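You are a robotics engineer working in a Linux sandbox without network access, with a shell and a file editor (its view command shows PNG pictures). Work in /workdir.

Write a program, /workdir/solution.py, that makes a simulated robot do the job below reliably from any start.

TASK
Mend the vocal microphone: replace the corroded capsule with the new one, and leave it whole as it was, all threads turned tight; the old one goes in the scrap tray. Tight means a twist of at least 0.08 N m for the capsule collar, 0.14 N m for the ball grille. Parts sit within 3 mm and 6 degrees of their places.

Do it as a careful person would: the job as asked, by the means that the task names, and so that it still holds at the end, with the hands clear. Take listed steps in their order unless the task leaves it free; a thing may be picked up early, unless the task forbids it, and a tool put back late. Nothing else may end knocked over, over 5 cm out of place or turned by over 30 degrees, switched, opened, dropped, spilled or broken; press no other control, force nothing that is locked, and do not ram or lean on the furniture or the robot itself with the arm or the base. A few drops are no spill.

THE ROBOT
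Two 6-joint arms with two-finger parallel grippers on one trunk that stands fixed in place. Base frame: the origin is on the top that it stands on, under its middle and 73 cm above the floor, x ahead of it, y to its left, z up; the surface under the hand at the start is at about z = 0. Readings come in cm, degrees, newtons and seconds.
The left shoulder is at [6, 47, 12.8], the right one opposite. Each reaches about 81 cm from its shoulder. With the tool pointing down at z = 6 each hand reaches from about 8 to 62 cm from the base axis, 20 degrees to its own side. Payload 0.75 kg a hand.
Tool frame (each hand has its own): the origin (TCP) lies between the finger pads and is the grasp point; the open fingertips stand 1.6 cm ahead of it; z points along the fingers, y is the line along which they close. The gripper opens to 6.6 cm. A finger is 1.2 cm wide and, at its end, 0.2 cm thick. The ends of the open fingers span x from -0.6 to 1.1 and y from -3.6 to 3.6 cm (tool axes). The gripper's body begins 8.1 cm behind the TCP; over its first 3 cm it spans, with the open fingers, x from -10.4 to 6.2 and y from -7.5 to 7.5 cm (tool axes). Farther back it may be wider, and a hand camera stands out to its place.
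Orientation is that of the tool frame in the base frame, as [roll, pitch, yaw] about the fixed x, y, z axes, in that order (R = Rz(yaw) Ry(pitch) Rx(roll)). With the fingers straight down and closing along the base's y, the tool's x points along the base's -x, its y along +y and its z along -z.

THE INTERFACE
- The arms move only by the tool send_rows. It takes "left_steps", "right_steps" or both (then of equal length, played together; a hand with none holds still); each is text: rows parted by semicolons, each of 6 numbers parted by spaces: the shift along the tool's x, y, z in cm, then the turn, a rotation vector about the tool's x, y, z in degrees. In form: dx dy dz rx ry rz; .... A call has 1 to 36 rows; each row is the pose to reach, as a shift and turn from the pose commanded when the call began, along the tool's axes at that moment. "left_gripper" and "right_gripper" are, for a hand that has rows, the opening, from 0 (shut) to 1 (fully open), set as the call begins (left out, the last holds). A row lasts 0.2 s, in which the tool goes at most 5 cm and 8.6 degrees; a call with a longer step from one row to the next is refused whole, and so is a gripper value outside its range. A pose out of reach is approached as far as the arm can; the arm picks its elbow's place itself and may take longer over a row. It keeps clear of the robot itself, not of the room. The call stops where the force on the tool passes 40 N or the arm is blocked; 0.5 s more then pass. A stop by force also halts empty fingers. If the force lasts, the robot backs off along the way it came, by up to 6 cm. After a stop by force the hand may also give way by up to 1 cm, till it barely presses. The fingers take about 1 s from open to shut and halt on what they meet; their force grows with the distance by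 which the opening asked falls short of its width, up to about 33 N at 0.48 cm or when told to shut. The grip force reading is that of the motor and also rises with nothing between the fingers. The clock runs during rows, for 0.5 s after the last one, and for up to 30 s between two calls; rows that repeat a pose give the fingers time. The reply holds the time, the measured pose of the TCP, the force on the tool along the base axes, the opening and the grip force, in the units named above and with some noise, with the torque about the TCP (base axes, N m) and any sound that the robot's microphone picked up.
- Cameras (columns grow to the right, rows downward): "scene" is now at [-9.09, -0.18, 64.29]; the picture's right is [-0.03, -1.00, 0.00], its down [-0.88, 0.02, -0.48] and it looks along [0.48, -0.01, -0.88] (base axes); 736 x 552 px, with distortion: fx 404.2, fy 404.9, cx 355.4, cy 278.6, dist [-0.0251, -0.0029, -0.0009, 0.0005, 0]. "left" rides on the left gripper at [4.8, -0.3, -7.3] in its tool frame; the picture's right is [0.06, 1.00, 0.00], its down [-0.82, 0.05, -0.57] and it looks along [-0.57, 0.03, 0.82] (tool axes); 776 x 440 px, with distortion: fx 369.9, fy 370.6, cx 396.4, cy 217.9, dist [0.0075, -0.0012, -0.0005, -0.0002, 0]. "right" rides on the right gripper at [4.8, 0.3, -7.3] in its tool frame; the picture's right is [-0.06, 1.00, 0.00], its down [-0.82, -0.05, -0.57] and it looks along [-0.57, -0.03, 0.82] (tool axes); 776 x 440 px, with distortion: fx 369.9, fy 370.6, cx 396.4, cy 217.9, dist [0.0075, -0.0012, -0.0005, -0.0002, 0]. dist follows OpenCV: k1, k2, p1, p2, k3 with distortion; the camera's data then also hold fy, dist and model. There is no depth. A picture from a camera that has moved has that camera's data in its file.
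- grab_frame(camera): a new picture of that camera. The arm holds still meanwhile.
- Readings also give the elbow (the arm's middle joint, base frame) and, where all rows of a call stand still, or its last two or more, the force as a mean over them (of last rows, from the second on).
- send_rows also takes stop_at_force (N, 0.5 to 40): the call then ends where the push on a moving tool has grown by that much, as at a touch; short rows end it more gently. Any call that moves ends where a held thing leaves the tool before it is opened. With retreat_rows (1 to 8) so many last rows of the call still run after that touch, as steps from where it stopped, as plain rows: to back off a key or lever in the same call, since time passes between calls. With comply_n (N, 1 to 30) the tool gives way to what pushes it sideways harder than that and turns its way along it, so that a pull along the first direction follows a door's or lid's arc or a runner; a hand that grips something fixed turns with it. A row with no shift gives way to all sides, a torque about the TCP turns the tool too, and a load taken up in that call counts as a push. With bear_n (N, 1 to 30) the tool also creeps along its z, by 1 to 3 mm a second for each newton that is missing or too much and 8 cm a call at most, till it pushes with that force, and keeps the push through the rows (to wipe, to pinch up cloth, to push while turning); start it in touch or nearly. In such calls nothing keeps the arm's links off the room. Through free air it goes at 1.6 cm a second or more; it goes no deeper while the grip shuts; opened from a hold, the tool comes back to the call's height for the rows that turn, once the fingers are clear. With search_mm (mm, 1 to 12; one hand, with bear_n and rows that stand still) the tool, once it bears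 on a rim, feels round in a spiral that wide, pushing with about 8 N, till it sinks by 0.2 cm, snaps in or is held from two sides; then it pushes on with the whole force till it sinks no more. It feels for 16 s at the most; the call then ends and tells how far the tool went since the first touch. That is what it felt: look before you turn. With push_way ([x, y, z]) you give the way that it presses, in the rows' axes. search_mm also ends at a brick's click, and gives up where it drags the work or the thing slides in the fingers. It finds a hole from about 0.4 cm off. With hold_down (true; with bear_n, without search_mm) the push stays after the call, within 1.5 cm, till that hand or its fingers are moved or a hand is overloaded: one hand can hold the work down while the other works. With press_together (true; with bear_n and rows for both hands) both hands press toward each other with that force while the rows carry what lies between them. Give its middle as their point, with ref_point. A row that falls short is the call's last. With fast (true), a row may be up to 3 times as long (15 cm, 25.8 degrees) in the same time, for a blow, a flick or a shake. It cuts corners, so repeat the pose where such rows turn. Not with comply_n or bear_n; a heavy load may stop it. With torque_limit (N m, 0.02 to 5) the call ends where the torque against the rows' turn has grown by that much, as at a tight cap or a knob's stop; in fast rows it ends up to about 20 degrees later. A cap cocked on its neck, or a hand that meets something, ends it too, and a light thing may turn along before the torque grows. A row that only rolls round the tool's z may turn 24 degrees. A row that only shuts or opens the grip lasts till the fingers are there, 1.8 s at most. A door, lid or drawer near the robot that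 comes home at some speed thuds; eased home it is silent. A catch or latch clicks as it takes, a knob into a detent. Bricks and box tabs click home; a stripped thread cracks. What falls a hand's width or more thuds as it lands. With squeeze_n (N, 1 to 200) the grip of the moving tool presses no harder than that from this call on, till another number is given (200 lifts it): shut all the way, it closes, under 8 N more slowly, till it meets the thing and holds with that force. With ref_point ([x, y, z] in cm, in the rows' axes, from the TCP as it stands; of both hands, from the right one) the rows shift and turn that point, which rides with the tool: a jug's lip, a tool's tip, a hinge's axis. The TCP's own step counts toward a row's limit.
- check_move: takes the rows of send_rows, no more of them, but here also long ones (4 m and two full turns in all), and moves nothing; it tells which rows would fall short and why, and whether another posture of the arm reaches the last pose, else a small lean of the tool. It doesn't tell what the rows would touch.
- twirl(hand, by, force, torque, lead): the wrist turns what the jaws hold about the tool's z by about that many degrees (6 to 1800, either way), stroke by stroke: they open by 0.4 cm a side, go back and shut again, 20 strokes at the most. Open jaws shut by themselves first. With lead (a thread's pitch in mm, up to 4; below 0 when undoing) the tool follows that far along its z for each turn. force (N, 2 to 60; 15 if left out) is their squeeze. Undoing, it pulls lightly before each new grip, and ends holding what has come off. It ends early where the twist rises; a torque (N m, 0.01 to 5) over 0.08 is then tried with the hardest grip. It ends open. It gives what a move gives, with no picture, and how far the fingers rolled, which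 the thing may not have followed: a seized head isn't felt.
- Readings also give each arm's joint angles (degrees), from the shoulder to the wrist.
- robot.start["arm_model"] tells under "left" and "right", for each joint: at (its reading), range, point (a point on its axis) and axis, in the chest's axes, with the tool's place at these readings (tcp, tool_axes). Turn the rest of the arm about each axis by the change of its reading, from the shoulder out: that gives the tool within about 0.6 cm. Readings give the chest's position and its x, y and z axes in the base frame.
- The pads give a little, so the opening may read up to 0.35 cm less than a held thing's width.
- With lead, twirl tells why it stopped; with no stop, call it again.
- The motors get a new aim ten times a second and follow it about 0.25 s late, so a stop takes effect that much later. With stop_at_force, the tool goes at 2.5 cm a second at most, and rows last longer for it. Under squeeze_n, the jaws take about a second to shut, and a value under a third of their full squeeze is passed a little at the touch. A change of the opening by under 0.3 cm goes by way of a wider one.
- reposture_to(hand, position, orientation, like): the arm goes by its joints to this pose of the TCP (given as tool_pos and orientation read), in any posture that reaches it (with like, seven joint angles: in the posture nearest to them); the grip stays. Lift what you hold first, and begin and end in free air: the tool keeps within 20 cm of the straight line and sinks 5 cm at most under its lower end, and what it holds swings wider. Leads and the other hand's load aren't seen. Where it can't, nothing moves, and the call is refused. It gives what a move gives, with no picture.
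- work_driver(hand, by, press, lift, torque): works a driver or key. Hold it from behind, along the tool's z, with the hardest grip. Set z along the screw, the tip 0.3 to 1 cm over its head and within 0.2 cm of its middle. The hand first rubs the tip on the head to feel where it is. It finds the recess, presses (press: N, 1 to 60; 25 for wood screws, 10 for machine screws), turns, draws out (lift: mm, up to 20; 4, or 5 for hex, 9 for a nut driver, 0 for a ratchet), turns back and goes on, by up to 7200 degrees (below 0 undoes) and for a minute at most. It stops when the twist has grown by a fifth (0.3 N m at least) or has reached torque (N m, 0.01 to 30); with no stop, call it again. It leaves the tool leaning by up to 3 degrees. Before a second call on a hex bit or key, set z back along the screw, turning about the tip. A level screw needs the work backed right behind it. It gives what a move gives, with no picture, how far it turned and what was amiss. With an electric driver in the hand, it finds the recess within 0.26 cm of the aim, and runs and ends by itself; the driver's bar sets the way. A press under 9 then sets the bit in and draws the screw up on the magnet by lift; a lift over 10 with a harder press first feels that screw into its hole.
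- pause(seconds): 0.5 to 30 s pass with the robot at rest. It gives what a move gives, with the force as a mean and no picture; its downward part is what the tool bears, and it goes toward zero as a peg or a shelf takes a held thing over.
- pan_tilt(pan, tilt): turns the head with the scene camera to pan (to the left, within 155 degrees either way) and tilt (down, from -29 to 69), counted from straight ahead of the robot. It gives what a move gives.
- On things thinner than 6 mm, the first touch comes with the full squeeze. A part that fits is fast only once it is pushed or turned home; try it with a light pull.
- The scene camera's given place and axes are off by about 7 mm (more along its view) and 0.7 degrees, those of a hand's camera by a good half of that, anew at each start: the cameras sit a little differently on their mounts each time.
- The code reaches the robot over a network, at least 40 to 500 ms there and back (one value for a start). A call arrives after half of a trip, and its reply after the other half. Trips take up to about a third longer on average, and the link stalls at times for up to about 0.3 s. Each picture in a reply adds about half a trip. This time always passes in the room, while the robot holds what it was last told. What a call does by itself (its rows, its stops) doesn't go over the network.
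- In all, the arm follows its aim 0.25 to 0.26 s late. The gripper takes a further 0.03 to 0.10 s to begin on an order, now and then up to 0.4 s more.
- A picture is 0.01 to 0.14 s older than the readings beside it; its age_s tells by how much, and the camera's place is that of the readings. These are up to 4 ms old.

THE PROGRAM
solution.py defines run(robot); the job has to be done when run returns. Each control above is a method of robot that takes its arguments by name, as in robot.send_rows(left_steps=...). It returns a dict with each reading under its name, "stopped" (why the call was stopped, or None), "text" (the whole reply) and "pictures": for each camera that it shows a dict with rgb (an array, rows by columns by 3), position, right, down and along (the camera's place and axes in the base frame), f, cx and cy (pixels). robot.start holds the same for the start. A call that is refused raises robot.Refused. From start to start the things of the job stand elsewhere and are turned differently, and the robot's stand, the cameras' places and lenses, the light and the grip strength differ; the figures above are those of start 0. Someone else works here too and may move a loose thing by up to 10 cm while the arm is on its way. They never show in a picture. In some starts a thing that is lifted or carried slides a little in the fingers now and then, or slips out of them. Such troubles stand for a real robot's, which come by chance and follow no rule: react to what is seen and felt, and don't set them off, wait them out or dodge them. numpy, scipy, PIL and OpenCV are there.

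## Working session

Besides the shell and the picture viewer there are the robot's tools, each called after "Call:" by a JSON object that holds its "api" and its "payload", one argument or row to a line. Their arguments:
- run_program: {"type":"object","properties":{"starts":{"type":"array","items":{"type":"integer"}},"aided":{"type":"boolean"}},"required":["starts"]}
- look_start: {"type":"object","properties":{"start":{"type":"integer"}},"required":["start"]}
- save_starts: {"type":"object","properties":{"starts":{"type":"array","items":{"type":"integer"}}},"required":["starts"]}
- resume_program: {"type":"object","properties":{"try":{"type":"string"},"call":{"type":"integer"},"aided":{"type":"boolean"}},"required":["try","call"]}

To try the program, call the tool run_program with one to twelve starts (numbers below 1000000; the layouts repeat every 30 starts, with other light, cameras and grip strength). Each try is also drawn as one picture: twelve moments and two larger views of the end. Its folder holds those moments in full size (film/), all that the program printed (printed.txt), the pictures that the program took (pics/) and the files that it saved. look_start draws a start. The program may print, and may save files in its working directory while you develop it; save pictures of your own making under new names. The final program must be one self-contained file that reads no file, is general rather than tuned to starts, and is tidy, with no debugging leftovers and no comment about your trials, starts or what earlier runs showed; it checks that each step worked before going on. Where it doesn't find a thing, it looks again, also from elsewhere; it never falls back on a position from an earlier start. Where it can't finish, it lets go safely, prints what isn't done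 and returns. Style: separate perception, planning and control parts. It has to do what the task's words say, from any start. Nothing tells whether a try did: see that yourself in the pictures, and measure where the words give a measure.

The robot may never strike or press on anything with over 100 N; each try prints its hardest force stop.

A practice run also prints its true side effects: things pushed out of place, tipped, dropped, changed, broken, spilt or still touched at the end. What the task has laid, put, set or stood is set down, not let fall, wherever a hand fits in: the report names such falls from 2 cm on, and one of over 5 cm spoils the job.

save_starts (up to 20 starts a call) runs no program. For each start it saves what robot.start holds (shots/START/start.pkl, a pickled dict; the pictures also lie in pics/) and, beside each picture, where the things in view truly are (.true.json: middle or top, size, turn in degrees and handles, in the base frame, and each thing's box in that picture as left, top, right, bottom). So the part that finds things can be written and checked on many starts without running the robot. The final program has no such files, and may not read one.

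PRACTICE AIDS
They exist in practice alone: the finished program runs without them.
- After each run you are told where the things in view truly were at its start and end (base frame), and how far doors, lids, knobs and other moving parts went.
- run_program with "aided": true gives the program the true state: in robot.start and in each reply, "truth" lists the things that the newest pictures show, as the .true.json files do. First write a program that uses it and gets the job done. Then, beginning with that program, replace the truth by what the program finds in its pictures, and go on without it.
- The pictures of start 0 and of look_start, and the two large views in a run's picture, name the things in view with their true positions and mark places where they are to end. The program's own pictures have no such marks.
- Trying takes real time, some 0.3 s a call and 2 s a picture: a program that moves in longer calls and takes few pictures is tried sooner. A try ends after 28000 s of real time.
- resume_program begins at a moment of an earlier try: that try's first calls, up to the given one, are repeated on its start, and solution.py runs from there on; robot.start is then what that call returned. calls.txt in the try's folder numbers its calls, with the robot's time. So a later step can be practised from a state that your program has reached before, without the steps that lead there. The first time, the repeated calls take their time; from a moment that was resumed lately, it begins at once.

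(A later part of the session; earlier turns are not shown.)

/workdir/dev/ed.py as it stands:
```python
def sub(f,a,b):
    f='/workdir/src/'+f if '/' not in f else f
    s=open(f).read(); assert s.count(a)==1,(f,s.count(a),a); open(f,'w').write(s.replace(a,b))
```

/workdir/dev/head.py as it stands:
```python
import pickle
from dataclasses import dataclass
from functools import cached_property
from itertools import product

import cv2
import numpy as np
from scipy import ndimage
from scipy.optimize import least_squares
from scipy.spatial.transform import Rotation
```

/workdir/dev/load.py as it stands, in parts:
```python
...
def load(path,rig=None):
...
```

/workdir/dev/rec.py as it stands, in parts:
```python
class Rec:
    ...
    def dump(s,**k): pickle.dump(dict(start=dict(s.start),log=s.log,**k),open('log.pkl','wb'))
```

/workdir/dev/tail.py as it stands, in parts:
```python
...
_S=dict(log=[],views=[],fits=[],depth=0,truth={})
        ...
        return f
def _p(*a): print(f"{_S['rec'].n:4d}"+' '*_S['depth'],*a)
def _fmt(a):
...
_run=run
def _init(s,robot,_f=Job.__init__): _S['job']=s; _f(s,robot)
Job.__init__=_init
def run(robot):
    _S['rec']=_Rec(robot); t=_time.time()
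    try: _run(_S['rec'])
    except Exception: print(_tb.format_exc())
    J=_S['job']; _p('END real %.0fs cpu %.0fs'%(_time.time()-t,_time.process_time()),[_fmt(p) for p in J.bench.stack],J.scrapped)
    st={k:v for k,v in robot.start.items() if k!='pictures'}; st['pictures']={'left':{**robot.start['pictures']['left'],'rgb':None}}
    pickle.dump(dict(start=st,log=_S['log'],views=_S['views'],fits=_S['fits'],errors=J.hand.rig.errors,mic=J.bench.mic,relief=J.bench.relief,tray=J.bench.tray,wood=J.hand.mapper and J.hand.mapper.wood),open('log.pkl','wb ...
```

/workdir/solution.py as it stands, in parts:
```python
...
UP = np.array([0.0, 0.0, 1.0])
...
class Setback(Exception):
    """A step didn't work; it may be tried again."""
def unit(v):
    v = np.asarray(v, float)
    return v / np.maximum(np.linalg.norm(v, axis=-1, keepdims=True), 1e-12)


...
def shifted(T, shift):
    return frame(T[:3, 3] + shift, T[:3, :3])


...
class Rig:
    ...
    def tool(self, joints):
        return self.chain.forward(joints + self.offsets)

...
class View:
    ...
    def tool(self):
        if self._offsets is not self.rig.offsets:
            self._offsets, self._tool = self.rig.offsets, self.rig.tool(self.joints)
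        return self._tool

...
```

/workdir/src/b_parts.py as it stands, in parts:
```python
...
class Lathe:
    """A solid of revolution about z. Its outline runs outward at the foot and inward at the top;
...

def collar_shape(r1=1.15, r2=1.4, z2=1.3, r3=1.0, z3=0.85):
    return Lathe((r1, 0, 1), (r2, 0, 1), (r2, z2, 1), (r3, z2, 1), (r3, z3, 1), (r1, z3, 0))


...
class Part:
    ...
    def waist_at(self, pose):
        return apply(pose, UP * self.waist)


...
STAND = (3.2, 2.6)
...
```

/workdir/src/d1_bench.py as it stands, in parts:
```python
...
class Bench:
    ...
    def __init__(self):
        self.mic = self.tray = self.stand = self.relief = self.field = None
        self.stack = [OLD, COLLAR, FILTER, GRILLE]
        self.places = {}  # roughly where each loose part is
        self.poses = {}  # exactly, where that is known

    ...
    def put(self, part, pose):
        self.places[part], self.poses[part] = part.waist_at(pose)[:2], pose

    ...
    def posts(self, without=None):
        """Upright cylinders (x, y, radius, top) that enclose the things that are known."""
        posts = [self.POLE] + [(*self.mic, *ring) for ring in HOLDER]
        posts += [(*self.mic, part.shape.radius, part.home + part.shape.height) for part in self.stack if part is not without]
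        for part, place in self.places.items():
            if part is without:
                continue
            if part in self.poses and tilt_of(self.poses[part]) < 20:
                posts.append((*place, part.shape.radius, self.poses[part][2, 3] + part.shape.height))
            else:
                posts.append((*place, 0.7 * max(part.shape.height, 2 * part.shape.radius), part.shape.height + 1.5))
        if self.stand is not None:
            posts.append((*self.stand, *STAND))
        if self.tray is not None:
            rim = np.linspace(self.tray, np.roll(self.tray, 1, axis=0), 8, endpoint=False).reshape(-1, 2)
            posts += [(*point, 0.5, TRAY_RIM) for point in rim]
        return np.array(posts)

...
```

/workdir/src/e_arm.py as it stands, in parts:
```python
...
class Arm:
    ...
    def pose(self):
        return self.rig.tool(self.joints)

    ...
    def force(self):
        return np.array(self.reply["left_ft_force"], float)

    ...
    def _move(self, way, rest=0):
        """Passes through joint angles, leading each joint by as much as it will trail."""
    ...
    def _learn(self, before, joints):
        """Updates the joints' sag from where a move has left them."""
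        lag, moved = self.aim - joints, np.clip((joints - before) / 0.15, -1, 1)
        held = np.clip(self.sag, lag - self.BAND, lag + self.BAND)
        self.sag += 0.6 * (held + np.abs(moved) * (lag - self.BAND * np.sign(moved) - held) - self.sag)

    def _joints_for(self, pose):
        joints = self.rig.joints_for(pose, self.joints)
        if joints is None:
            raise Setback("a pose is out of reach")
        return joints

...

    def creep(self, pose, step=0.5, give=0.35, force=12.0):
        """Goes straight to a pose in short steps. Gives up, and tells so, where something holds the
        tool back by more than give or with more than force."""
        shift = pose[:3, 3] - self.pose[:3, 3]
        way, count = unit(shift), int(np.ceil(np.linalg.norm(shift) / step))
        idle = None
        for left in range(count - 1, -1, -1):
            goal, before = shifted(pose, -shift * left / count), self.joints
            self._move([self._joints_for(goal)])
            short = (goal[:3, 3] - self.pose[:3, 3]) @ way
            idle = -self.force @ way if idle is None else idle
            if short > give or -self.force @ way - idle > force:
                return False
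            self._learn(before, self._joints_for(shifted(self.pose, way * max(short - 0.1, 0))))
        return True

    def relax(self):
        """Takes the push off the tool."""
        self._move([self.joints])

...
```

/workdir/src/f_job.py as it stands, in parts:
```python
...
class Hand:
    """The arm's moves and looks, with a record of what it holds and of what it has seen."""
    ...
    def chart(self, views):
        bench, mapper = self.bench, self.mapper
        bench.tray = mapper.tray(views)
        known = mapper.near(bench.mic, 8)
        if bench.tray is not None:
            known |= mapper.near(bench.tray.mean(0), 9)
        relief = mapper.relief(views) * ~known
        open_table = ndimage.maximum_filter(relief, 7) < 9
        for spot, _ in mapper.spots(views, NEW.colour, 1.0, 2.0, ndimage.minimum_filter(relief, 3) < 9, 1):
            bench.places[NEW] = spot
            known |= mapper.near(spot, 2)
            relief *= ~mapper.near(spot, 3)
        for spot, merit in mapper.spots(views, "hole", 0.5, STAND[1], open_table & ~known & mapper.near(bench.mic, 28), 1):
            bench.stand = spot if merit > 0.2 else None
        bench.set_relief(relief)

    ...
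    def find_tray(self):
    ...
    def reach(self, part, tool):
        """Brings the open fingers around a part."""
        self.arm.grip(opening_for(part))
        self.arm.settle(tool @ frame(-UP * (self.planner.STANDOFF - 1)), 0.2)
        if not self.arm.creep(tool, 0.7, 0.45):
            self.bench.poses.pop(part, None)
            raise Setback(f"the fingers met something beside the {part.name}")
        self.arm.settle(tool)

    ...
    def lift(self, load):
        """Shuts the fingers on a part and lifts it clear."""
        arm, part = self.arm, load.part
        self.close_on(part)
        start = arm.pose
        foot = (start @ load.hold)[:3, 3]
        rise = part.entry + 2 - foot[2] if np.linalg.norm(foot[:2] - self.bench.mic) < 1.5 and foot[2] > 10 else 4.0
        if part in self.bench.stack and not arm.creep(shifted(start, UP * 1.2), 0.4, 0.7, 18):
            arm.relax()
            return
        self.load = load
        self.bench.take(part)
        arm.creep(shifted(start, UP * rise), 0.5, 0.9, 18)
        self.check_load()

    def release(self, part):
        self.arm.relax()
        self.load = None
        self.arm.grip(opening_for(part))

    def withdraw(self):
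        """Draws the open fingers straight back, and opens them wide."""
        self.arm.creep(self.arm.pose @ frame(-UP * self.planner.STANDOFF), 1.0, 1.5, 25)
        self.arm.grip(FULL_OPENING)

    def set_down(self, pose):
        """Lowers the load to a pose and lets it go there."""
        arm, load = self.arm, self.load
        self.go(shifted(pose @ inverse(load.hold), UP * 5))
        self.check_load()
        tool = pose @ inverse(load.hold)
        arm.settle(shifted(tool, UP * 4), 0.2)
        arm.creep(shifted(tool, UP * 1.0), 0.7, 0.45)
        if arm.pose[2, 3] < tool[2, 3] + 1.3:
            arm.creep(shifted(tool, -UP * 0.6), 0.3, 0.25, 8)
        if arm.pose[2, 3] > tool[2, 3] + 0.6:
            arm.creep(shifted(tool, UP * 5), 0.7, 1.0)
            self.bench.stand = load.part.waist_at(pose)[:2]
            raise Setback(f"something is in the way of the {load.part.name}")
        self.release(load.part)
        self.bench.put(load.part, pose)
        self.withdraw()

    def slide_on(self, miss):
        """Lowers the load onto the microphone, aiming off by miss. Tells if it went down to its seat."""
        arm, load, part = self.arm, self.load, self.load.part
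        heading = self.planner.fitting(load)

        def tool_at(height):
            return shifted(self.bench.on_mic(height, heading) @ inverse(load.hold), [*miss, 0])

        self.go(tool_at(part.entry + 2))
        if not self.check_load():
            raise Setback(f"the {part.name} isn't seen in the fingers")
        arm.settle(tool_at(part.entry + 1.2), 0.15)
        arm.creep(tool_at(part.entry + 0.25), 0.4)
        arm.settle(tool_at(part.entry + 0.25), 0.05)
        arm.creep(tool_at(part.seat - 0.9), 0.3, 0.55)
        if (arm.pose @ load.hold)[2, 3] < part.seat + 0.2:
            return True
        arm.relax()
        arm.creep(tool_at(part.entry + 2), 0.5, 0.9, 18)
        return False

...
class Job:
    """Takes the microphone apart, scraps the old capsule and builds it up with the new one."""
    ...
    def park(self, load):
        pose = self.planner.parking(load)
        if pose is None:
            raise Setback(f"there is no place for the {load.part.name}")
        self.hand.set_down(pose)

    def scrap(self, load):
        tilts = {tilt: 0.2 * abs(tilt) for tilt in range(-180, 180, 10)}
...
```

View /workdir/dev/v.png

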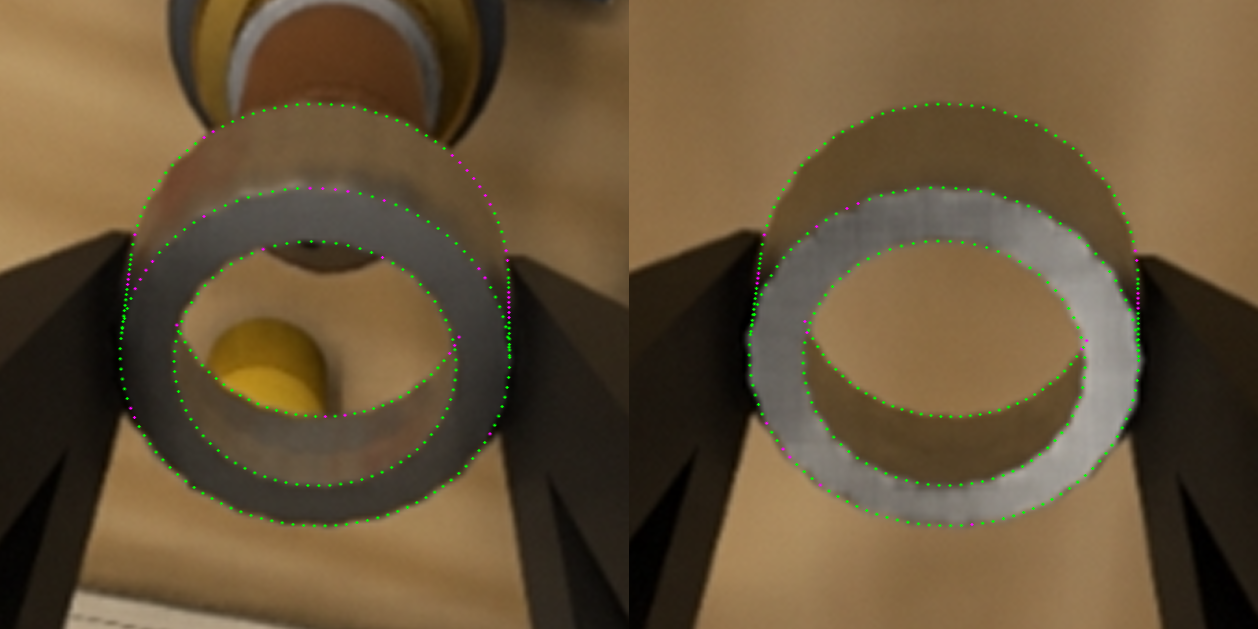

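```bash
cd /workdir; cat dev/ed.py; python3 - <<'E'
import sys,re; sys.path.insert(0,'dev')
from ed import sub
s=open('src/e_arm.py').read()
a=s.index("    def creep("); b=s.index("    def relax(")
s=s[:a]+'''    def creep(self, pose, step=0.5, force=7.5, give=1.2):
        """Goes straight to a pose in short steps. Gives up, and tells so, where the upright force
        against the move passes force, or the tool trails by more than give."""
        way = unit(pose[:3, 3] - self.pose[:3, 3])
        lead = left = (pose[:3, 3] - self.pose[:3, 3]) @ way
        while left > 0.15:
            before, lead = self.joints, lead - min(step, left)
            self._move([self._joints_for(shifted(pose, -way * lead))])
            left = (pose[:3, 3] - self.pose[:3, 3]) @ way
            if -self.force[2] * np.sign(way[2]) > force or left - lead > give:
                return False
            self._learn(before, self._joints_for(shifted(self.pose, way * max(left - lead - 0.1, 0))))
        return True

'''+s[b:]
open('src/e_arm.py','w').write(s)
sub('b_parts.py','''def collar_shape(r1=1.15, r2=1.4, z2=1.3, r3=1.0, z3=0.85):
    return Lathe((r1, 0, 1), (r2, 0, 1), (r2, z2, 1), (r3, z2, 1), (r3, z3, 1), (r1, z3, 0))''','''def collar_shape(r1=1.134, r2=1.305, z2=1.21, r3=0.947, r4=1.404):
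    return Lathe((r1, 0, 1), (r4, 0, 1), (r2, z2, 1), (r3, z2, 1))''')
f='f_job.py'
sub(f,"self.arm.creep(tool, 0.7, 0.45)","self.arm.creep(tool, 0.7)")
sub(f,"arm.creep(shifted(start, UP * 1.2), 0.4, 0.7, 18)","arm.creep(shifted(start, UP * 1.2), 0.4, 16, 0.9)")
sub(f,"arm.creep(shifted(start, UP * rise), 0.5, 0.9, 18)","arm.creep(shifted(start, UP * rise), 0.6, 16)")
sub(f,"1.0, 1.5, 25)","1.0, 25, 2.0)")
sub(f,'''        arm.creep(shifted(tool, UP * 1.0), 0.7, 0.45)
        if arm.pose[2, 3] < tool[2, 3] + 1.3:
            arm.creep(shifted(tool, -UP * 0.6), 0.3, 0.25, 8)
        if arm.pose[2, 3] > tool[2, 3] + 0.6:
            arm.creep(shifted(tool, UP * 5), 0.7, 1.0)
            self.bench.stand = load.part.waist_at(pose)[:2]
            raise Setback(f"something is in the way of the {load.part.name}")
        self.release(load.part)
        self.bench.put(load.part, pose)
        self.withdraw()''','''        if arm.creep(shifted(tool, UP * 0.7), 0.7):
            arm.creep(shifted(tool, -UP * 0.4), 0.25, 6.0, 0.8)
        if arm.pose[2, 3] > tool[2, 3] + 0.6:
            arm.creep(shifted(tool, UP * 5), 0.7, 16)
            return False
        self.release(load.part)
        self.bench.put(load.part, pose)
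        self.withdraw()
        return True''')
sub(f,'"""Lowers the load to a pose and lets it go there."""','"""Lowers the load to a pose and lets it go there, unless something is in the way. Tells if it did."""')
sub(f,"arm.creep(tool_at(part.seat - 0.9), 0.3, 0.55)","arm.creep(tool_at(part.seat - 0.9), 0.3, 10, 0.9)")
sub(f,"arm.creep(tool_at(part.entry + 2), 0.5, 0.9, 18)","arm.creep(tool_at(part.entry + 2), 0.5, 16)")
sub(f,'''        self.hand.set_down(pose)

''','''        if not self.hand.set_down(pose):
            self.bench.lumps.append(load.part.waist_at(pose)[:2])
            raise Setback(f"something is in the way of the {load.part.name}")

''')
sub(f,'''        self.hand.set_down(pose)
        self.bench.lose''','''        if not self.hand.set_down(pose):
            self.hand.find_tray()
            raise Setback("the scrap tray isn't where it was")
        self.bench.lose''')
sub(f,"            bench.stand = spot if merit > 0.2 else None","            bench.lumps = [spot] if merit > 0.2 else []")
sub('d1_bench.py',"self.mic = self.tray = self.stand = self.relief = self.field = None","self.mic = self.tray = self.relief = self.field = None\n        self.lumps = []  # where the capsule stand, or something else of its size, is in the way")
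sub('d1_bench.py','''        if self.stand is not None:
            posts.append((*self.stand, *STAND))
''','''        posts += [(*place, *STAND) for place in self.lumps]
''')
t=open('dev/tail.py').read()
t=t.replace("b.stand","b.lumps")
t=t.replace('''def _p(*a): print(f"{_S['rec'].n:4d}"+' '*_S['depth'],*a)''','''_TR=open('trace.txt','w'); _print=print
def _p(*a): _print(f"{_S['rec'].n:4d}"+' '*_S['depth'],*a,file=_TR,flush=True)
def print(*a): _p('!!',*a); _print(_S['rec'].n,*a)''')
t=t.replace("def _init(s,robot,_f=Job.__init__): _S['job']=s; _f(s,robot)\n","""import io as _io, os as _os
class _Pk(pickle.Pickler):
    def persistent_id(s,o):
        if o is _S['rec']: return ('robot',)
        if isinstance(o,Part): return ('g',next(n for n in ('OLD','NEW','COLLAR','FILTER','GRILLE') if globals()[n] is o))
        if isinstance(o,type) and globals().get(o.__name__) is o: return ('g',o.__name__)
        if isinstance(o,dict) and 'left_tool_pos' in o: return ('reply',)
class _Un(pickle.Unpickler):
    def persistent_load(s,p): return _S['rec'] if p[0]=='robot' else _S['rec'].start if p[0]=='reply' else globals()[p[1]]
def _step(s,_f=Job.step):
    b=_io.BytesIO(); _Pk(b).dump((s.__dict__,_S.get('mic_true'))); _S.setdefault('ck',{})[_S['rec'].n]=__import__('zlib').compress(b.getvalue(),1); return _f(s)
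Job.step=_step
def _init(s,robot,_f=Job.__init__):
    _S['job']=s; _f(s,robot)
    if RESUME:
        run_,n=RESUME; d,_S['mic_true']=_Un(_io.BytesIO(__import__('zlib').decompress(pickle.load(open(f'/workdir/runs/{run_}/ck.pkl','rb'))[n]))).load()
        def merge(new,old):
            for k,v in new.__dict__.items(): old.__dict__.setdefault(k,v)
        merge(s.hand,d['hand']); merge(s.hand.bench,d['hand'].bench); merge(s.hand.arm,d['hand'].arm)
        s.__dict__.update(d); robot.n=n; Hand.survey=lambda s:None
RESUME=None
""")
t=t.replace("_p('END real","print('END real").replace("    st={k:v","    pickle.dump(_S.get('ck'),open('ck.pkl','wb'))\n    st={k:v")
open('dev/tail.py','w').write(t)
E
cat > build.sh <<'E'
#!/bin/bash
# dev build: sources + instrumentation (+ extra files); R="run call" resumes from a checkpoint
cd /workdir; { cat dev/head.py; for f in src/*.py; do cat $f; echo; echo; done; cat dev/tail.py "$@"; if [ -n "$R" ]; then set -- $R; echo "RESUME=('$1',$2)"; fi; } > solution.py; python3 -m py_compile solution.py
E
./build.sh
```

```text
def sub(f,a,b):
    f='/workdir/src/'+f if '/' not in f else f
    s=open(f).read(); assert s.count(a)==1,(f,s.count(a),a); open(f,'w').write(s.replace(a,b))
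```

Call:
{"api": "run_program", "payload": {
  "starts": [0,8,3],
  "aided": true
}}

```text
start 0: the program ran to its end; ended at 613 s after 261 calls; force stops 0; side effects: vocal collar is still touched; picture: runs/029_start0/film.png
truly, at the start (base frame, cm): new capsule middle [20.2, 18.7, 2.0], turned 160.0 degrees; ball grille middle [19.8, 0.0, 15.1], turned -90.0 degrees; scrap tray top [18.8, -13.9, 0.4], turned -82.0 degrees; long block middle [24.8, -35.5, 4.0], turned -83.0 degrees; extra long block middle [40.8, -35.5, 5.3], turned -91.0 degrees; diffuser frame middle [27.3, -52.0, 1.6], turned -90.0 degrees; capsule stand middle [16.8, 13.0, 1.3], turned -90.0 degrees; short block middle [32.8, -35.5, 1.5], turned -91.0 degrees; microphone leaflet middle [48.1, 2.4, 13.3], turned -85.0 degrees; extra long block middle [32.8, -27.5, 5.3], turned -85.0 degrees; long block middle [24.8, -27.5, 4.0], turned -94.0 degrees; short block middle [16.8, -35.5, 1.5], turned -83.0 degrees; diffuser leaflet middle [56.7, -52.0, 13.3], turned -90.0 degrees; medium block middle [24.8, -68.5, 2.8], turned -99.0 degrees; medium block middle [16.8, -27.5, 2.8], turned -88.0 degrees; short block middle [40.8, -27.5, 1.5], turned -94.0 degrees
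truly, at the end (base frame, cm): pop filter middle [31.4, 3.0, 1.5], turned 135.0 degrees; new capsule middle [20.2, 18.7, 2.0], turned 160.0 degrees; capsule collar middle [19.7, 0.0, 19.4], turned 89.0 degrees; ball grille middle [26.5, 10.8, 2.9], turned 13.0 degrees; corroded capsule middle [19.8, 0.0, 14.5], turned -90.0 degrees; scrap tray top [18.8, -13.9, 0.4], turned -82.0 degrees; capsule stand middle [16.8, 13.0, 1.3], turned -90.0 degrees; scrap tray middle [18.8, -13.9, 1.4], turned -82.0 degrees; microphone leaflet middle [48.1, 2.4, 13.3], turned -85.0 degrees; long block middle [24.8, -35.5, 4.0], turned -83.0 degrees; extra long block middle [40.8, -35.5, 5.3], turned -91.0 degrees; diffuser frame middle [27.3, -52.0, 1.6], turned -90.0 degrees; long block middle [24.8, -27.5, 4.0], turned -94.0 degrees; medium block middle [16.8, -27.5, 2.8], turned -88.0 degrees; short block middle [32.8, -35.5, 1.5], turned -91.0 degrees; extra long block middle [32.8, -27.5, 5.3], turned -85.0 degrees
236 Setback: there is no place for the capsule collar
237 Setback: there is no place for the capsule collar
238 Setback: there is no place for the capsule collar
239 Setback: there is no place for the capsule collar
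240 Setback: there is no place for the capsule collar
241 Setback: there is no place for the capsule collar
242 Setback: there is no place for the capsule collar
243 Setback: there is no place for the capsule collar
244 Setback: there is no place for the capsule collar
245 Setback: there is no place for the capsule collar
246 Setback: there is no place for the capsule collar
247 Setback: there is no place for the capsule collar
248 Setback: there is no place for the capsule collar
249 Setback: there is no place for the capsule collar
250 Setback: there is no place for the capsule collar
251 Setback: there is no place for the capsule collar
252 Setback: there is no place for the capsule collar
253 Setback: there is no place for the capsule collar
254 Setback: there is no place for the capsule collar
255 Setback: there is no place for the capsule collar
256 Setback: there is no place for the capsule collar
257 Setback: there is no place for the capsule collar
258 Setback: there is no place for the capsule collar
259 Setback: there is no place for the capsule collar
260 Setback: there is no place for the capsule collar
261 Not done: too many setbacks
261 END real 909s cpu 227s ['corroded'] False

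start 8: the program ran to its end; ended at 911 s after 707 calls; force stops 0; side effects: none; picture: runs/029_start8/film.png
truly, at the start (base frame, cm): new capsule middle [16.3, 17.1, 2.0], turned 74.0 degrees; ball grille middle [19.8, 10.0, 15.1], turned -90.0 degrees; scrap tray top [12.6, -1.2, 0.4], turned -65.0 degrees; diffuser leaflet middle [56.7, -42.0, 13.3], turned -90.0 degrees; diffuser frame middle [27.3, -42.0, 1.6], turned -90.0 degrees; extra long block middle [40.8, -25.5, 5.3], turned -91.0 degrees; medium block middle [24.8, -58.5, 2.8], turned -99.0 degrees; microphone leaflet middle [42.6, 9.9, 13.3], turned -90.0 degrees; short block middle [32.8, -25.5, 1.5], turned -91.0 degrees; long block middle [24.8, -25.5, 4.0], turned -83.0 degrees; capsule stand middle [16.8, 23.0, 1.3], turned -90.0 degrees; extra long block middle [32.8, -17.5, 5.3], turned -85.0 degrees; short block middle [40.8, -17.5, 1.5], turned -94.0 degrees; long block middle [24.8, -17.5, 4.0], turned -94.0 degrees; short block middle [16.8, -25.5, 1.5], turned -83.0 degrees
truly, at the end (base frame, cm): ball grille middle [19.8, 10.0, 15.1], turned 4.0 degrees; corroded capsule middle [12.4, -1.1, 2.4], turned -75.0 degrees; scrap tray top [12.6, -1.2, 0.4], turned -65.0 degrees; scrap tray middle [12.6, -1.2, 1.4], turned -65.0 degrees; long block middle [24.8, -17.5, 4.0], turned -94.0 degrees; medium block middle [16.8, -17.5, 2.8], turned -88.0 degrees; extra long block middle [32.8, -17.5, 5.3], turned -85.0 degrees; microphone leaflet middle [42.6, 9.9, 13.3], turned -90.0 degrees; diffuser leaflet middle [56.7, -42.0, 13.3], turned -90.0 degrees; long block middle [24.8, -25.5, 4.0], turned -83.0 degrees; capsule stand middle [16.8, 23.0, 1.3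], turned -90.0 degrees; short block middle [40.8, -17.5, 1.5], turned -94.0 degrees; short block middle [16.8, -25.5, 1.5], turned -83.0 degrees; short block middle [32.8, -25.5, 1.5], turned -91.0 degrees; diffuser frame middle [27.3, -42.0, 1.6], turned -90.0 degrees; extra long block middle [40.8, -25.5, 5.3], turned -91.0 degrees
413 Setback: the capsule collar didn't slide on
707 END real 1052s cpu 42s ['new', 'collar', 'filter', 'grille'] True

start 3: the program ran to its end; ended at 943 s after 776 calls; force stops 0; side effects: none; picture: runs/029_start3/film.png
truly, at the start (base frame, cm): new capsule middle [26.3, 1.6, 2.0], turned -20.0 degrees; ball grille middle [19.8, 0.0, 15.1], turned -90.0 degrees; scrap tray top [22.3, -13.1, 0.4], turned -67.0 degrees; extra long block middle [40.8, -35.5, 5.3], turned -91.0 degrees; diffuser leaflet middle [56.7, -52.0, 13.3], turned -90.0 degrees; capsule stand middle [16.8, 13.0, 1.3], turned -90.0 degrees; short block middle [32.8, -35.5, 1.5], turned -91.0 degrees; diffuser frame middle [27.3, -52.0, 1.6], turned -90.0 degrees; microphone leaflet middle [47.3, -0.1, 13.3], turned -74.0 degrees; long block middle [24.8, -35.5, 4.0], turned -83.0 degrees; extra long block middle [32.8, -27.5, 5.3], turned -85.0 degrees; short block middle [40.8, -27.5, 1.5], turned -94.0 degrees; long block middle [24.8, -27.5, 4.0], turned -94.0 degrees; medium block middle [24.8, -68.5, 2.8], turned -99.0 degrees; short block middle [16.8, -35.5, 1.5], turned -83.0 degrees; scrap tray middle [22.3, -13.1, 1.4], turned -67.0 degrees
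truly, at the end (base frame, cm): ball grille middle [19.8, 0.0, 15.1], turned 2.0 degrees; corroded capsule middle [23.3, -9.8, 1.4], turned 33.0 degrees; scrap tray top [22.2, -13.0, 0.4], turned -67.0 degrees; scrap tray middle [22.2, -13.0, 1.4], turned -67.0 degrees; microphone leaflet middle [47.3, -0.1, 13.3], turned -74.0 degrees; capsule stand middle [16.8, 13.0, 1.3], turned -90.0 degrees; extra long block middle [32.8, -27.5, 5.3], turned -85.0 degrees; extra long block middle [40.8, -35.5, 5.3], turned -91.0 degrees; long block middle [24.8, -27.5, 4.0], turned -94.0 degrees; diffuser leaflet middle [56.7, -52.0, 13.3], turned -90.0 degrees; medium block middle [16.8, -27.5, 2.8], turned -88.0 degrees; short block middle [40.8, -27.5, 1.5], turned -94.0 degrees; short block middle [32.8, -35.5, 1.5], turned -91.0 degrees; diffuser frame middle [27.3, -52.0, 1.6], turned -90.0 degrees; long block middle [24.8, -35.5, 4.0], turned -83.0 degrees; short block middle [16.8, -35.5, 1.5], turned -83.0 degrees
294 Setback: a pose is out of reach
543 Setback: the pop filter isn't where it was
769 Setback: the arm fell short
776 END real 1094s cpu 51s ['new', 'collar', 'filter', 'grille'] True
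```

```bash
cd /workdir; ls runs/029_start8; cat runs/029_start8/trace.txt | cut -c1-200
```

```text
calls.txt
ck.pkl
film
film.png
log.pkl
pics
printed.txt
solution.py
trace.txt
   0 sweep 0
  30 mic [19.74  9.89] errors [ 0.58 -0.39  0.62  0.02 -0.41  0.08  0.1  -0.14  0.12  0.23  0.17] tray [12.34 -1.29] stand [array([16.5, 23. ])] new [16. 17.]
  30 take_off grille
  30  unscrew grille
  30   stroke -> 15 0.0s
  42    creep 20.61->15.58 True err [ 0.03  0.01 -0.01] F [-0.2 -1.   3. ] n 8
  89    creep 15.95->17.15 True err [ 0.02 -0.03 -0.14] F [ 0.5 -1.  -3.8] n 3
 100    creep 17.01->22.73 True err [ 0.03 -0.03  0.28] F [-1.6  4.  -3.2] n 11
 101   find_held grille [0.34 0.01 3.44]z[ 0.02  0.01 -1.  ] sup 0.69 err[ 0.17 -0.04  0.01] tilt 1/1 0.4s
 101 park grille@[0.34 0.01 3.44]z[ 0.02  0.01 -1.  ]
 101  parking -> [ 6. 18.  0.]z[0. 0. 1.] 0.1s
 101  set_down [ 6. 18.  0.]z[0. 0. 1.]
 103   find_held grille [0.35 0.01 3.44]z[ 0.01  0.01 -1.  ] sup 0.67 err[-0.01 -0.15  0.07] tilt 0/1 0.4s
 109    creep 7.39->4.13 True err [ 0.05 -0.01 -0.08] F [ 0.5 -1.3  2.7] n 5
 112    creep 4.05->3.03 False err [ 0.06 -0.03  0.47] F [ 0.4  2.2 11.4] n 3
 120    creep 3.50->9.49 True err [-0.04  0.02 -0.04] F [-0.1  0.  -3.7] n 6
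 121 take_off filter
 121  pick filter [19.74  9.89 14.45]z[0. 0. 1.]
 133    creep 21.29->16.25 True err [0.05 0.03 0.  ] F [ 0.1 -0.3  2.9] n 8
 138    creep 16.21->17.41 True err [0.   0.03 0.07] F [ 0.5 -1.3 -3.6] n 4
 143    creep 17.49->20.25 True err [ 0.    0.03 -0.1 ] F [ 0.  -1.4 -3.4] n 5
 144   find_held filter [0.4  0.03 1.95]z[ 0.02  0.01 -1.  ] sup 0.77 err[ 0.06 -0.11 -0.16] tilt 1/0 0.2s
 144 park filter@[0.4  0.03 1.95]z[ 0.02  0.01 -1.  ]
 144  parking -> [25. 28.  0.]z[0. 0. 1.] 0.1s
 144  set_down [25. 28.  0.]z[0. 0. 1.]
 146   find_held filter [0.41 0.03 1.98]z[-0.    0.01 -1.  ] sup 0.78 err[ 0.01 -0.01 -0.21] tilt 2/2 0.2s
 153    creep 5.95->2.68 True err [0.03 0.03 0.05] F [ 0.7 -1.4  2.9] n 5
 157    creep 2.72->1.58 False err [-0.03 -0.    0.21] F [-2.6  3.9  8. ] n 4
 165    creep 1.79->7.79 True err [ 0.1  -0.07 -0.01] F [ 0.5 -0.5 -5. ] n 6
 166 take_off collar
 166  unscrew collar
 166   stroke -> 15 0.0s
 177    creep 20.12->14.95 True err [-0.07  0.04  0.07] F [ 0.6 -1.5  2.3] n 8
 185    settle [-0.08  0.01 -0.07  0.05  0.04 -0.07] n 8
 231    creep 15.33->16.53 True err [ 0.04 -0.02 -0.12] F [ 0.8  1.2 -3.7] n 3
 238    creep 16.41->20.25 True err [-0.02 -0.01  0.02] F [-0.4  0.  -4.6] n 7
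 239   find_held collar [0.4  0.04 1.83]z[-0.01 -0.   -1.  ] sup 0.74 err[ 0.12 -0.04 -0.04] tilt 1/0 0.3s
 239 park collar@[0.4  0.04 1.83]z[-0.01 -0.   -1.  ]
 239  parking -> [ 8. 28.  0.]z[0. 0. 1.] 0.2s
 239  set_down [ 8. 28.  0.]z[0. 0. 1.]
 241   find_held collar [0.4  0.04 1.84]z[-0.01  0.   -1.  ] sup 0.79 err[-0.02 -0.04  0.14] tilt 1/1 0.2s
 247    creep 6.02->2.54 True err [-0.02 -0.05 -0.02] F [-0.6 -1.   2.1] n 5
 250    creep 2.52->1.44 False err [ 0.01 -0.09  0.55] F [ 1.1  2.5 16.5] n 3
 258    creep 2.00->8.00 True err [-0.04 -0.07  0.03] F [ 0.6 -0.2 -3.3] n 6
 259 take_off corroded
 264  pick corroded [19.74  9.89 12.5 ]z[0. 0. 1.]
 276    creep 20.84->15.80 True err [ 0.01  0.09 -0.12] F [ 0.6 -1.2  3.2] n 8
 280   SOUND ['heard: pop']
 282    creep 15.85->17.05 True err [ 0.  -0.  -0.1] F [ 0.8 -0.5 -2.7] n 3
 286    creep 16.95->19.10 True err [ 0.04 -0.05 -0.01] F [-0.4 -0.6 -4.4] n 4
 287   find_held corroded [0.44 0.04 3.55]z[-0.01  0.   -1.  ] sup 0.70 err[ 0.14 -0.08 -0.15] tilt 0/0 0.3s
 287 scrap corroded@[0.44 0.04 3.55]z[-0.01  0.   -1.  ]
 287  set_down [12.38 -1.23  0.4 ]z[0. 0. 1.]
 289   find_held corroded [0.36 0.05 3.56]z[ 0.01 -0.   -1.  ] sup 0.58 err[ 0.09 -0.17 -0.16] tilt 1/1 0.2s
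 297    creep 7.74->4.65 True err [ 0.08  0.03 -0.11] F [-0.5 -1.4  2.1] n 5
 301    creep 4.54->3.55 False err [0.08 0.04 0.22] F [-0.3  6.9  6.4] n 4
 310    creep 3.78->9.78 True err [ 0.02 -0.03  0.16] F [ 1.3 -6.3 -1.9] n 7
 311  check_scrap
 315   holds -> True 0.0s
 315 fetch new
 315  find new
 315   inspect new [16. 17.]
 319    find_resting new [16.18 16.98 -0.04]z[0. 0. 1.] sup 0.62 err[-0.05 -0.1  -0.07] tilt 0/0 3.4s
 319  pick new [16.18 16.98 -0.04]z[0. 0. 1.]
 321   find_again new [16.2  17.06 -0.07]z[0. 0. 1.] sup 0.76 err[-0.03 -0.02 -0.09] tilt 0/0 0.2s
 330    creep 8.17->3.23 True err [ 0.07  0.06 -0.03] F [-0.2 -0.4  2.3] n 7
 340    creep 3.20->7.20 True err [ 0.03 -0.06 -0.07] F [-0.3 -1.4 -5.2] n 7
 341   find_held new [0.44 0.05 3.43]z[-0.01 -0.   -1.  ] sup 0.65 err[-0.02  0.05 -0.24] tilt 1/0 0.3s
 341 fitting -> -75 0.0s
 341 fit new
 341  slide_on [0. 0.]
 341   fitting -> -75 0.0s
 343   find_held new [0.54 0.04 3.38]z[-0.02  0.   -1.  ] sup 0.72 err[ 0.09 -0.16 -0.22] tilt 1/1 0.3s
 346    creep 18.41->17.44 True err [0.13 0.05 0.04] F [ 0.3 -1.3  2.9] n 2
 354   SOUND ['heard: snap']
 354    creep 17.44->14.99 False err [0.13 0.04 0.71] F [ 2.3  0.3 10.8] n 6
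 362   creep 15.70->21.69 True err [ 0.07 -0.05 -0.06] F [-0.1  2.4 -3.4] n 6
 363 secure new
 367  find_on_microphone new [19.74  9.9  12.5 ]z[0.01 0.   1.  ] sup 0.67 err[ 0.04 -0.07 -0.02] tilt 0/0 0.3s
 367 fetch collar
 367  pick collar [ 8. 28.  0.]z[0. 0. 1.]
 369   find_again collar [ 7.77 27.81  0.02]z[0. 0. 1.] sup 0.73 err[-0.08 -0.09 -0.08] tilt 0/0 0.2s
 379    creep 7.01->1.97 True err [ 0.13 -0.04 -0.14] F [-0.8 -0.8  2.3] n 8
 389    creep 1.93->5.93 True err [ 0.01 -0.03 -0.09] F [-1.2  0.  -4.7] n 7
 390   find_held collar [0.54 0.04 1.76]z[ 0.  0. -1.] sup 0.76 err[ 0.   -0.07  0.12] tilt 0/0 0.2s
 390 fitting -> -75 0.0s
 390 fit collar
 390  slide_on [0. 0.]
 390   fitting -> -75 0.0s
 392   find_held collar [0.54 0.04 1.74]z[-0.  0. -1.] sup 0.70 err[ 0.11 -0.03 -0.01] tilt 1/0 0.2s
 397    creep 19.47->18.44 True err [-0.02 -0.03  0.09] F [ 0.4 -1.   2.4] n 3
 405    creep 18.36->14.29 False err [-0.05  0.04  2.99] F [-0.8 -0.4 13.7] n 5
 413    creep 17.28->20.19 True err [-0.03  0.02  0.17] F [-0.9  3.2 -2.9] n 7
 413 !! Setback: the capsule collar didn't slide on
 413 recover
 414 fitting -> -75 0.0s
 414 fit collar
 414  slide_on [-0.  0.]
 414   fitting -> -75 0.0s
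 416   find_held collar [0.54 0.05 1.74]z[ 0.   -0.01 -1.  ] sup 0.70 err[ 0.1  -0.05  0.04] tilt 1/1 0.2s
 421    creep 19.55->18.44 True err [ 0.04 -0.02 -0.11] F [ 3.  -4.5  2.1] n 3
 434    creep 18.41->14.29 False err [0.13 0.08 0.93] F [ 2.   1.7 10.3] n 11
 442   creep 15.21->21.21 True err [-0.11 -0.07 -0.02] F [-0.5  2.3 -3.7] n 6
 443 secure collar
 447  find_on_microphone collar [19.73  9.91 13.49]z[ 0.02 -0.    1.  ] sup 0.66 err[ 0.03 -0.06 -0.01] tilt 1/0 0.3s
 447  stroke -> 15 0.0s
 459   creep 20.38->15.25 True err [-0.02 -0.01 -0.  ] F [-0.3  0.7  2. ] n 8
 459  tighten collar
 459   stroke -> 15 0.0s
 464    roll 180 did 179 twist 0.06 w 2.64 [19.94  9.89 15.11]
 471    roll 180 did 180 twist 0.01 w 2.64 [19.85  9.85 15.17]
 476    roll 180 did 180 twist 0.02 w 2.62 [19.89  9.86 15.16]
 480    roll 180 did 180 twist 0.02 w 2.65 [19.85  9.85 15.11]
 485    roll 180 did 180 twist 0.02 w 2.63 [19.91  9.88 15.06]
 490    roll 180 did 179 twist 0.09 w 2.64 [19.92  9.9  14.92]
 496   STOP stopped in row 3 (left hand): the torque grew by the amount asked; the commanded pose is now the measured one
 496    roll 180 did 10 twist -0.14 w 2.62 [19.86  9.86 14.96]
 501   twists [0.12, 0.16, 0.2, 0.35]
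 508   creep 14.96->20.96 True err [-0.    0.02  0.01] F [-0.4 -1.2 -3.4] n 7
 513  find_on_microphone collar [19.75  9.9  13.16]z[ 0.02 -0.01  1.  ] sup 0.63 err[ 0.05 -0.07 -0.03] tilt 1/0 0.3s
 513 fetch filter
 513  pick filter [25. 28.  0.]z[0. 0. 1.]
 515   find_again filter [24.95 28.06 -0.07]z[0. 0. 1.] sup 0.53 err[-0.01 -0.09 -0.12] tilt 0/0 0.2s
 524    creep 7.17->2.13 True err [ 0.06 -0.12  0.13] F [ 0.5 -0.6  2.7] n 7
 534    creep 2.08->6.08 True err [ 0.03  0.   -0.1 ] F [ 1.  -2.4 -3.3] n 7
 535   find_held filter [0.31 0.04 2.3 ]z[-0.01 -0.   -1.  ] sup 0.75 err[ 0.07 -0.05 -0.25] tilt 1/0 0.3s
 535 fitting -> -75 0.0s
 535 fit filter
 535  slide_on [0. 0.]
 535   fitting -> -75 0.0s
 537   find_held filter [0.31 0.05 2.27]z[ 0.02 -0.01 -1.  ] sup 0.74 err[ 0.07 -0.07 -0.15] tilt 2/1 0.2s
 541    creep 19.80->18.96 True err [ 0.02 -0.04  0.05] F [ 1.9 -5.8  2.4] n 2
 550    creep 19.00->15.81 False err [0.04 0.04 0.71] F [ 3.  -2.5 11.7] n 9
 559   creep 16.53->22.53 True err [-0.02  0.05  0.15] F [-1.2  3.  -3.6] n 7
 560 secure filter
 564  find_on_microphone filter [19.67  9.86 14.27]z[0.01 0.01 1.  ] sup 0.74 err[ 0.07 -0.09 -0.18] tilt 1/0 0.3s
 564 fetch grille
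 564  pick grille [ 6. 18.  0.]z[0. 0. 1.]
 566   find_again grille [ 5.97 17.92  0.05]z[0. 0. 1.] sup 0.67 err[-0.07 -0.08  0.08] tilt 0/0 0.3s
 576    creep 8.56->3.43 True err [-0.02  0.06 -0.08] F [-0.7 -1.2  3. ] n 8
 584    creep 3.23->7.23 True err [ 0.02 -0.06  0.16] F [ 0.6 -0.9 -4.6] n 7
 585   find_held grille [0.38 0.03 3.18]z[ 0.01  0.   -1.  ] sup 0.68 err[ 0.01 -0.11  0.04] tilt 0/0 0.4s
 585 fitting -> -75 0.0s
 585 fit grille
 585  slide_on [0. 0.]
 585   fitting -> -75 0.0s
 587   find_held grille [ 0.42 -0.03  3.16]z[ 0.    0.02 -1.  ] sup 0.66 err[ 0.07 -0.07  0.03] tilt 2/1 0.4s
 592    creep 21.78->20.76 True err [ 0.09  0.   -0.26] F [ 0.8 -0.9  2.5] n 4
 598    settle [ 0.03 -0.04  0.01 -0.08 -0.22  0.1 ] n 6
 617    creep 20.77->14.76 False err [0.14 0.07 0.86] F [ 0.   3.8 15.8] n 19
 626   creep 15.60->21.60 True err [ 0.01 -0.07  0.08] F [ 0.5 -0.6 -3.7] n 7
 627 secure grille
 631  find_on_microphone grille [19.7   9.88 12.48]z[0.01 0.   1.  ] sup 0.66 err[ 0.03 -0.07  0.  ] tilt 1/0 0.7s
 631  stroke -> 15 0.0s
 642   creep 21.03->15.88 True err [ 0.05 -0.07 -0.11] F [ 0.3 -1.2  3. ] n 8
 645  tighten grille
 645   stroke -> 15 0.0s
 649    roll 180 did 179 twist 0.05 w 4.85 [19.89  9.87 15.78]
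 654    roll 180 did 180 twist 0.01 w 4.86 [19.91  9.88 15.76]
 660    roll 180 did 179 twist 0.06 w 4.89 [19.89  9.84 15.72]
 664    roll 180 did 180 twist 0.06 w 4.87 [19.92  9.87 15.65]
 669    roll 180 did 179 twist 0.06 w 4.88 [19.88  9.86 15.63]
 676   STOP stopped in row 22 (left hand): the torque grew by the amount asked; the commanded pose is now the measured one
 676    roll 180 did 161 twist -0.13 w 4.86 [19.94  9.92 15.6 ]
 692   twists [-0.0, 0.16, 0.2, 0.18, 0.21, 0.24, 0.26, 0.29, 0.25, 0.3, 0.42, 0.69]
 698   creep 15.63->21.63 True err [-0.07 -0.07 -0.12] F [-0.6  0.1 -2.7] n 6
 703  find_on_microphone grille [19.74  9.87 12.17]z[0.01 0.   1.  ] sup 0.63 err[ 0.05 -0.09 -0.  ] tilt 1/0 0.6s
 703 check_scrap
 707  holds -> True 0.0s
 707 !! END real 1052s cpu 42s ['new', 'collar', 'filter', 'grille'] True
```

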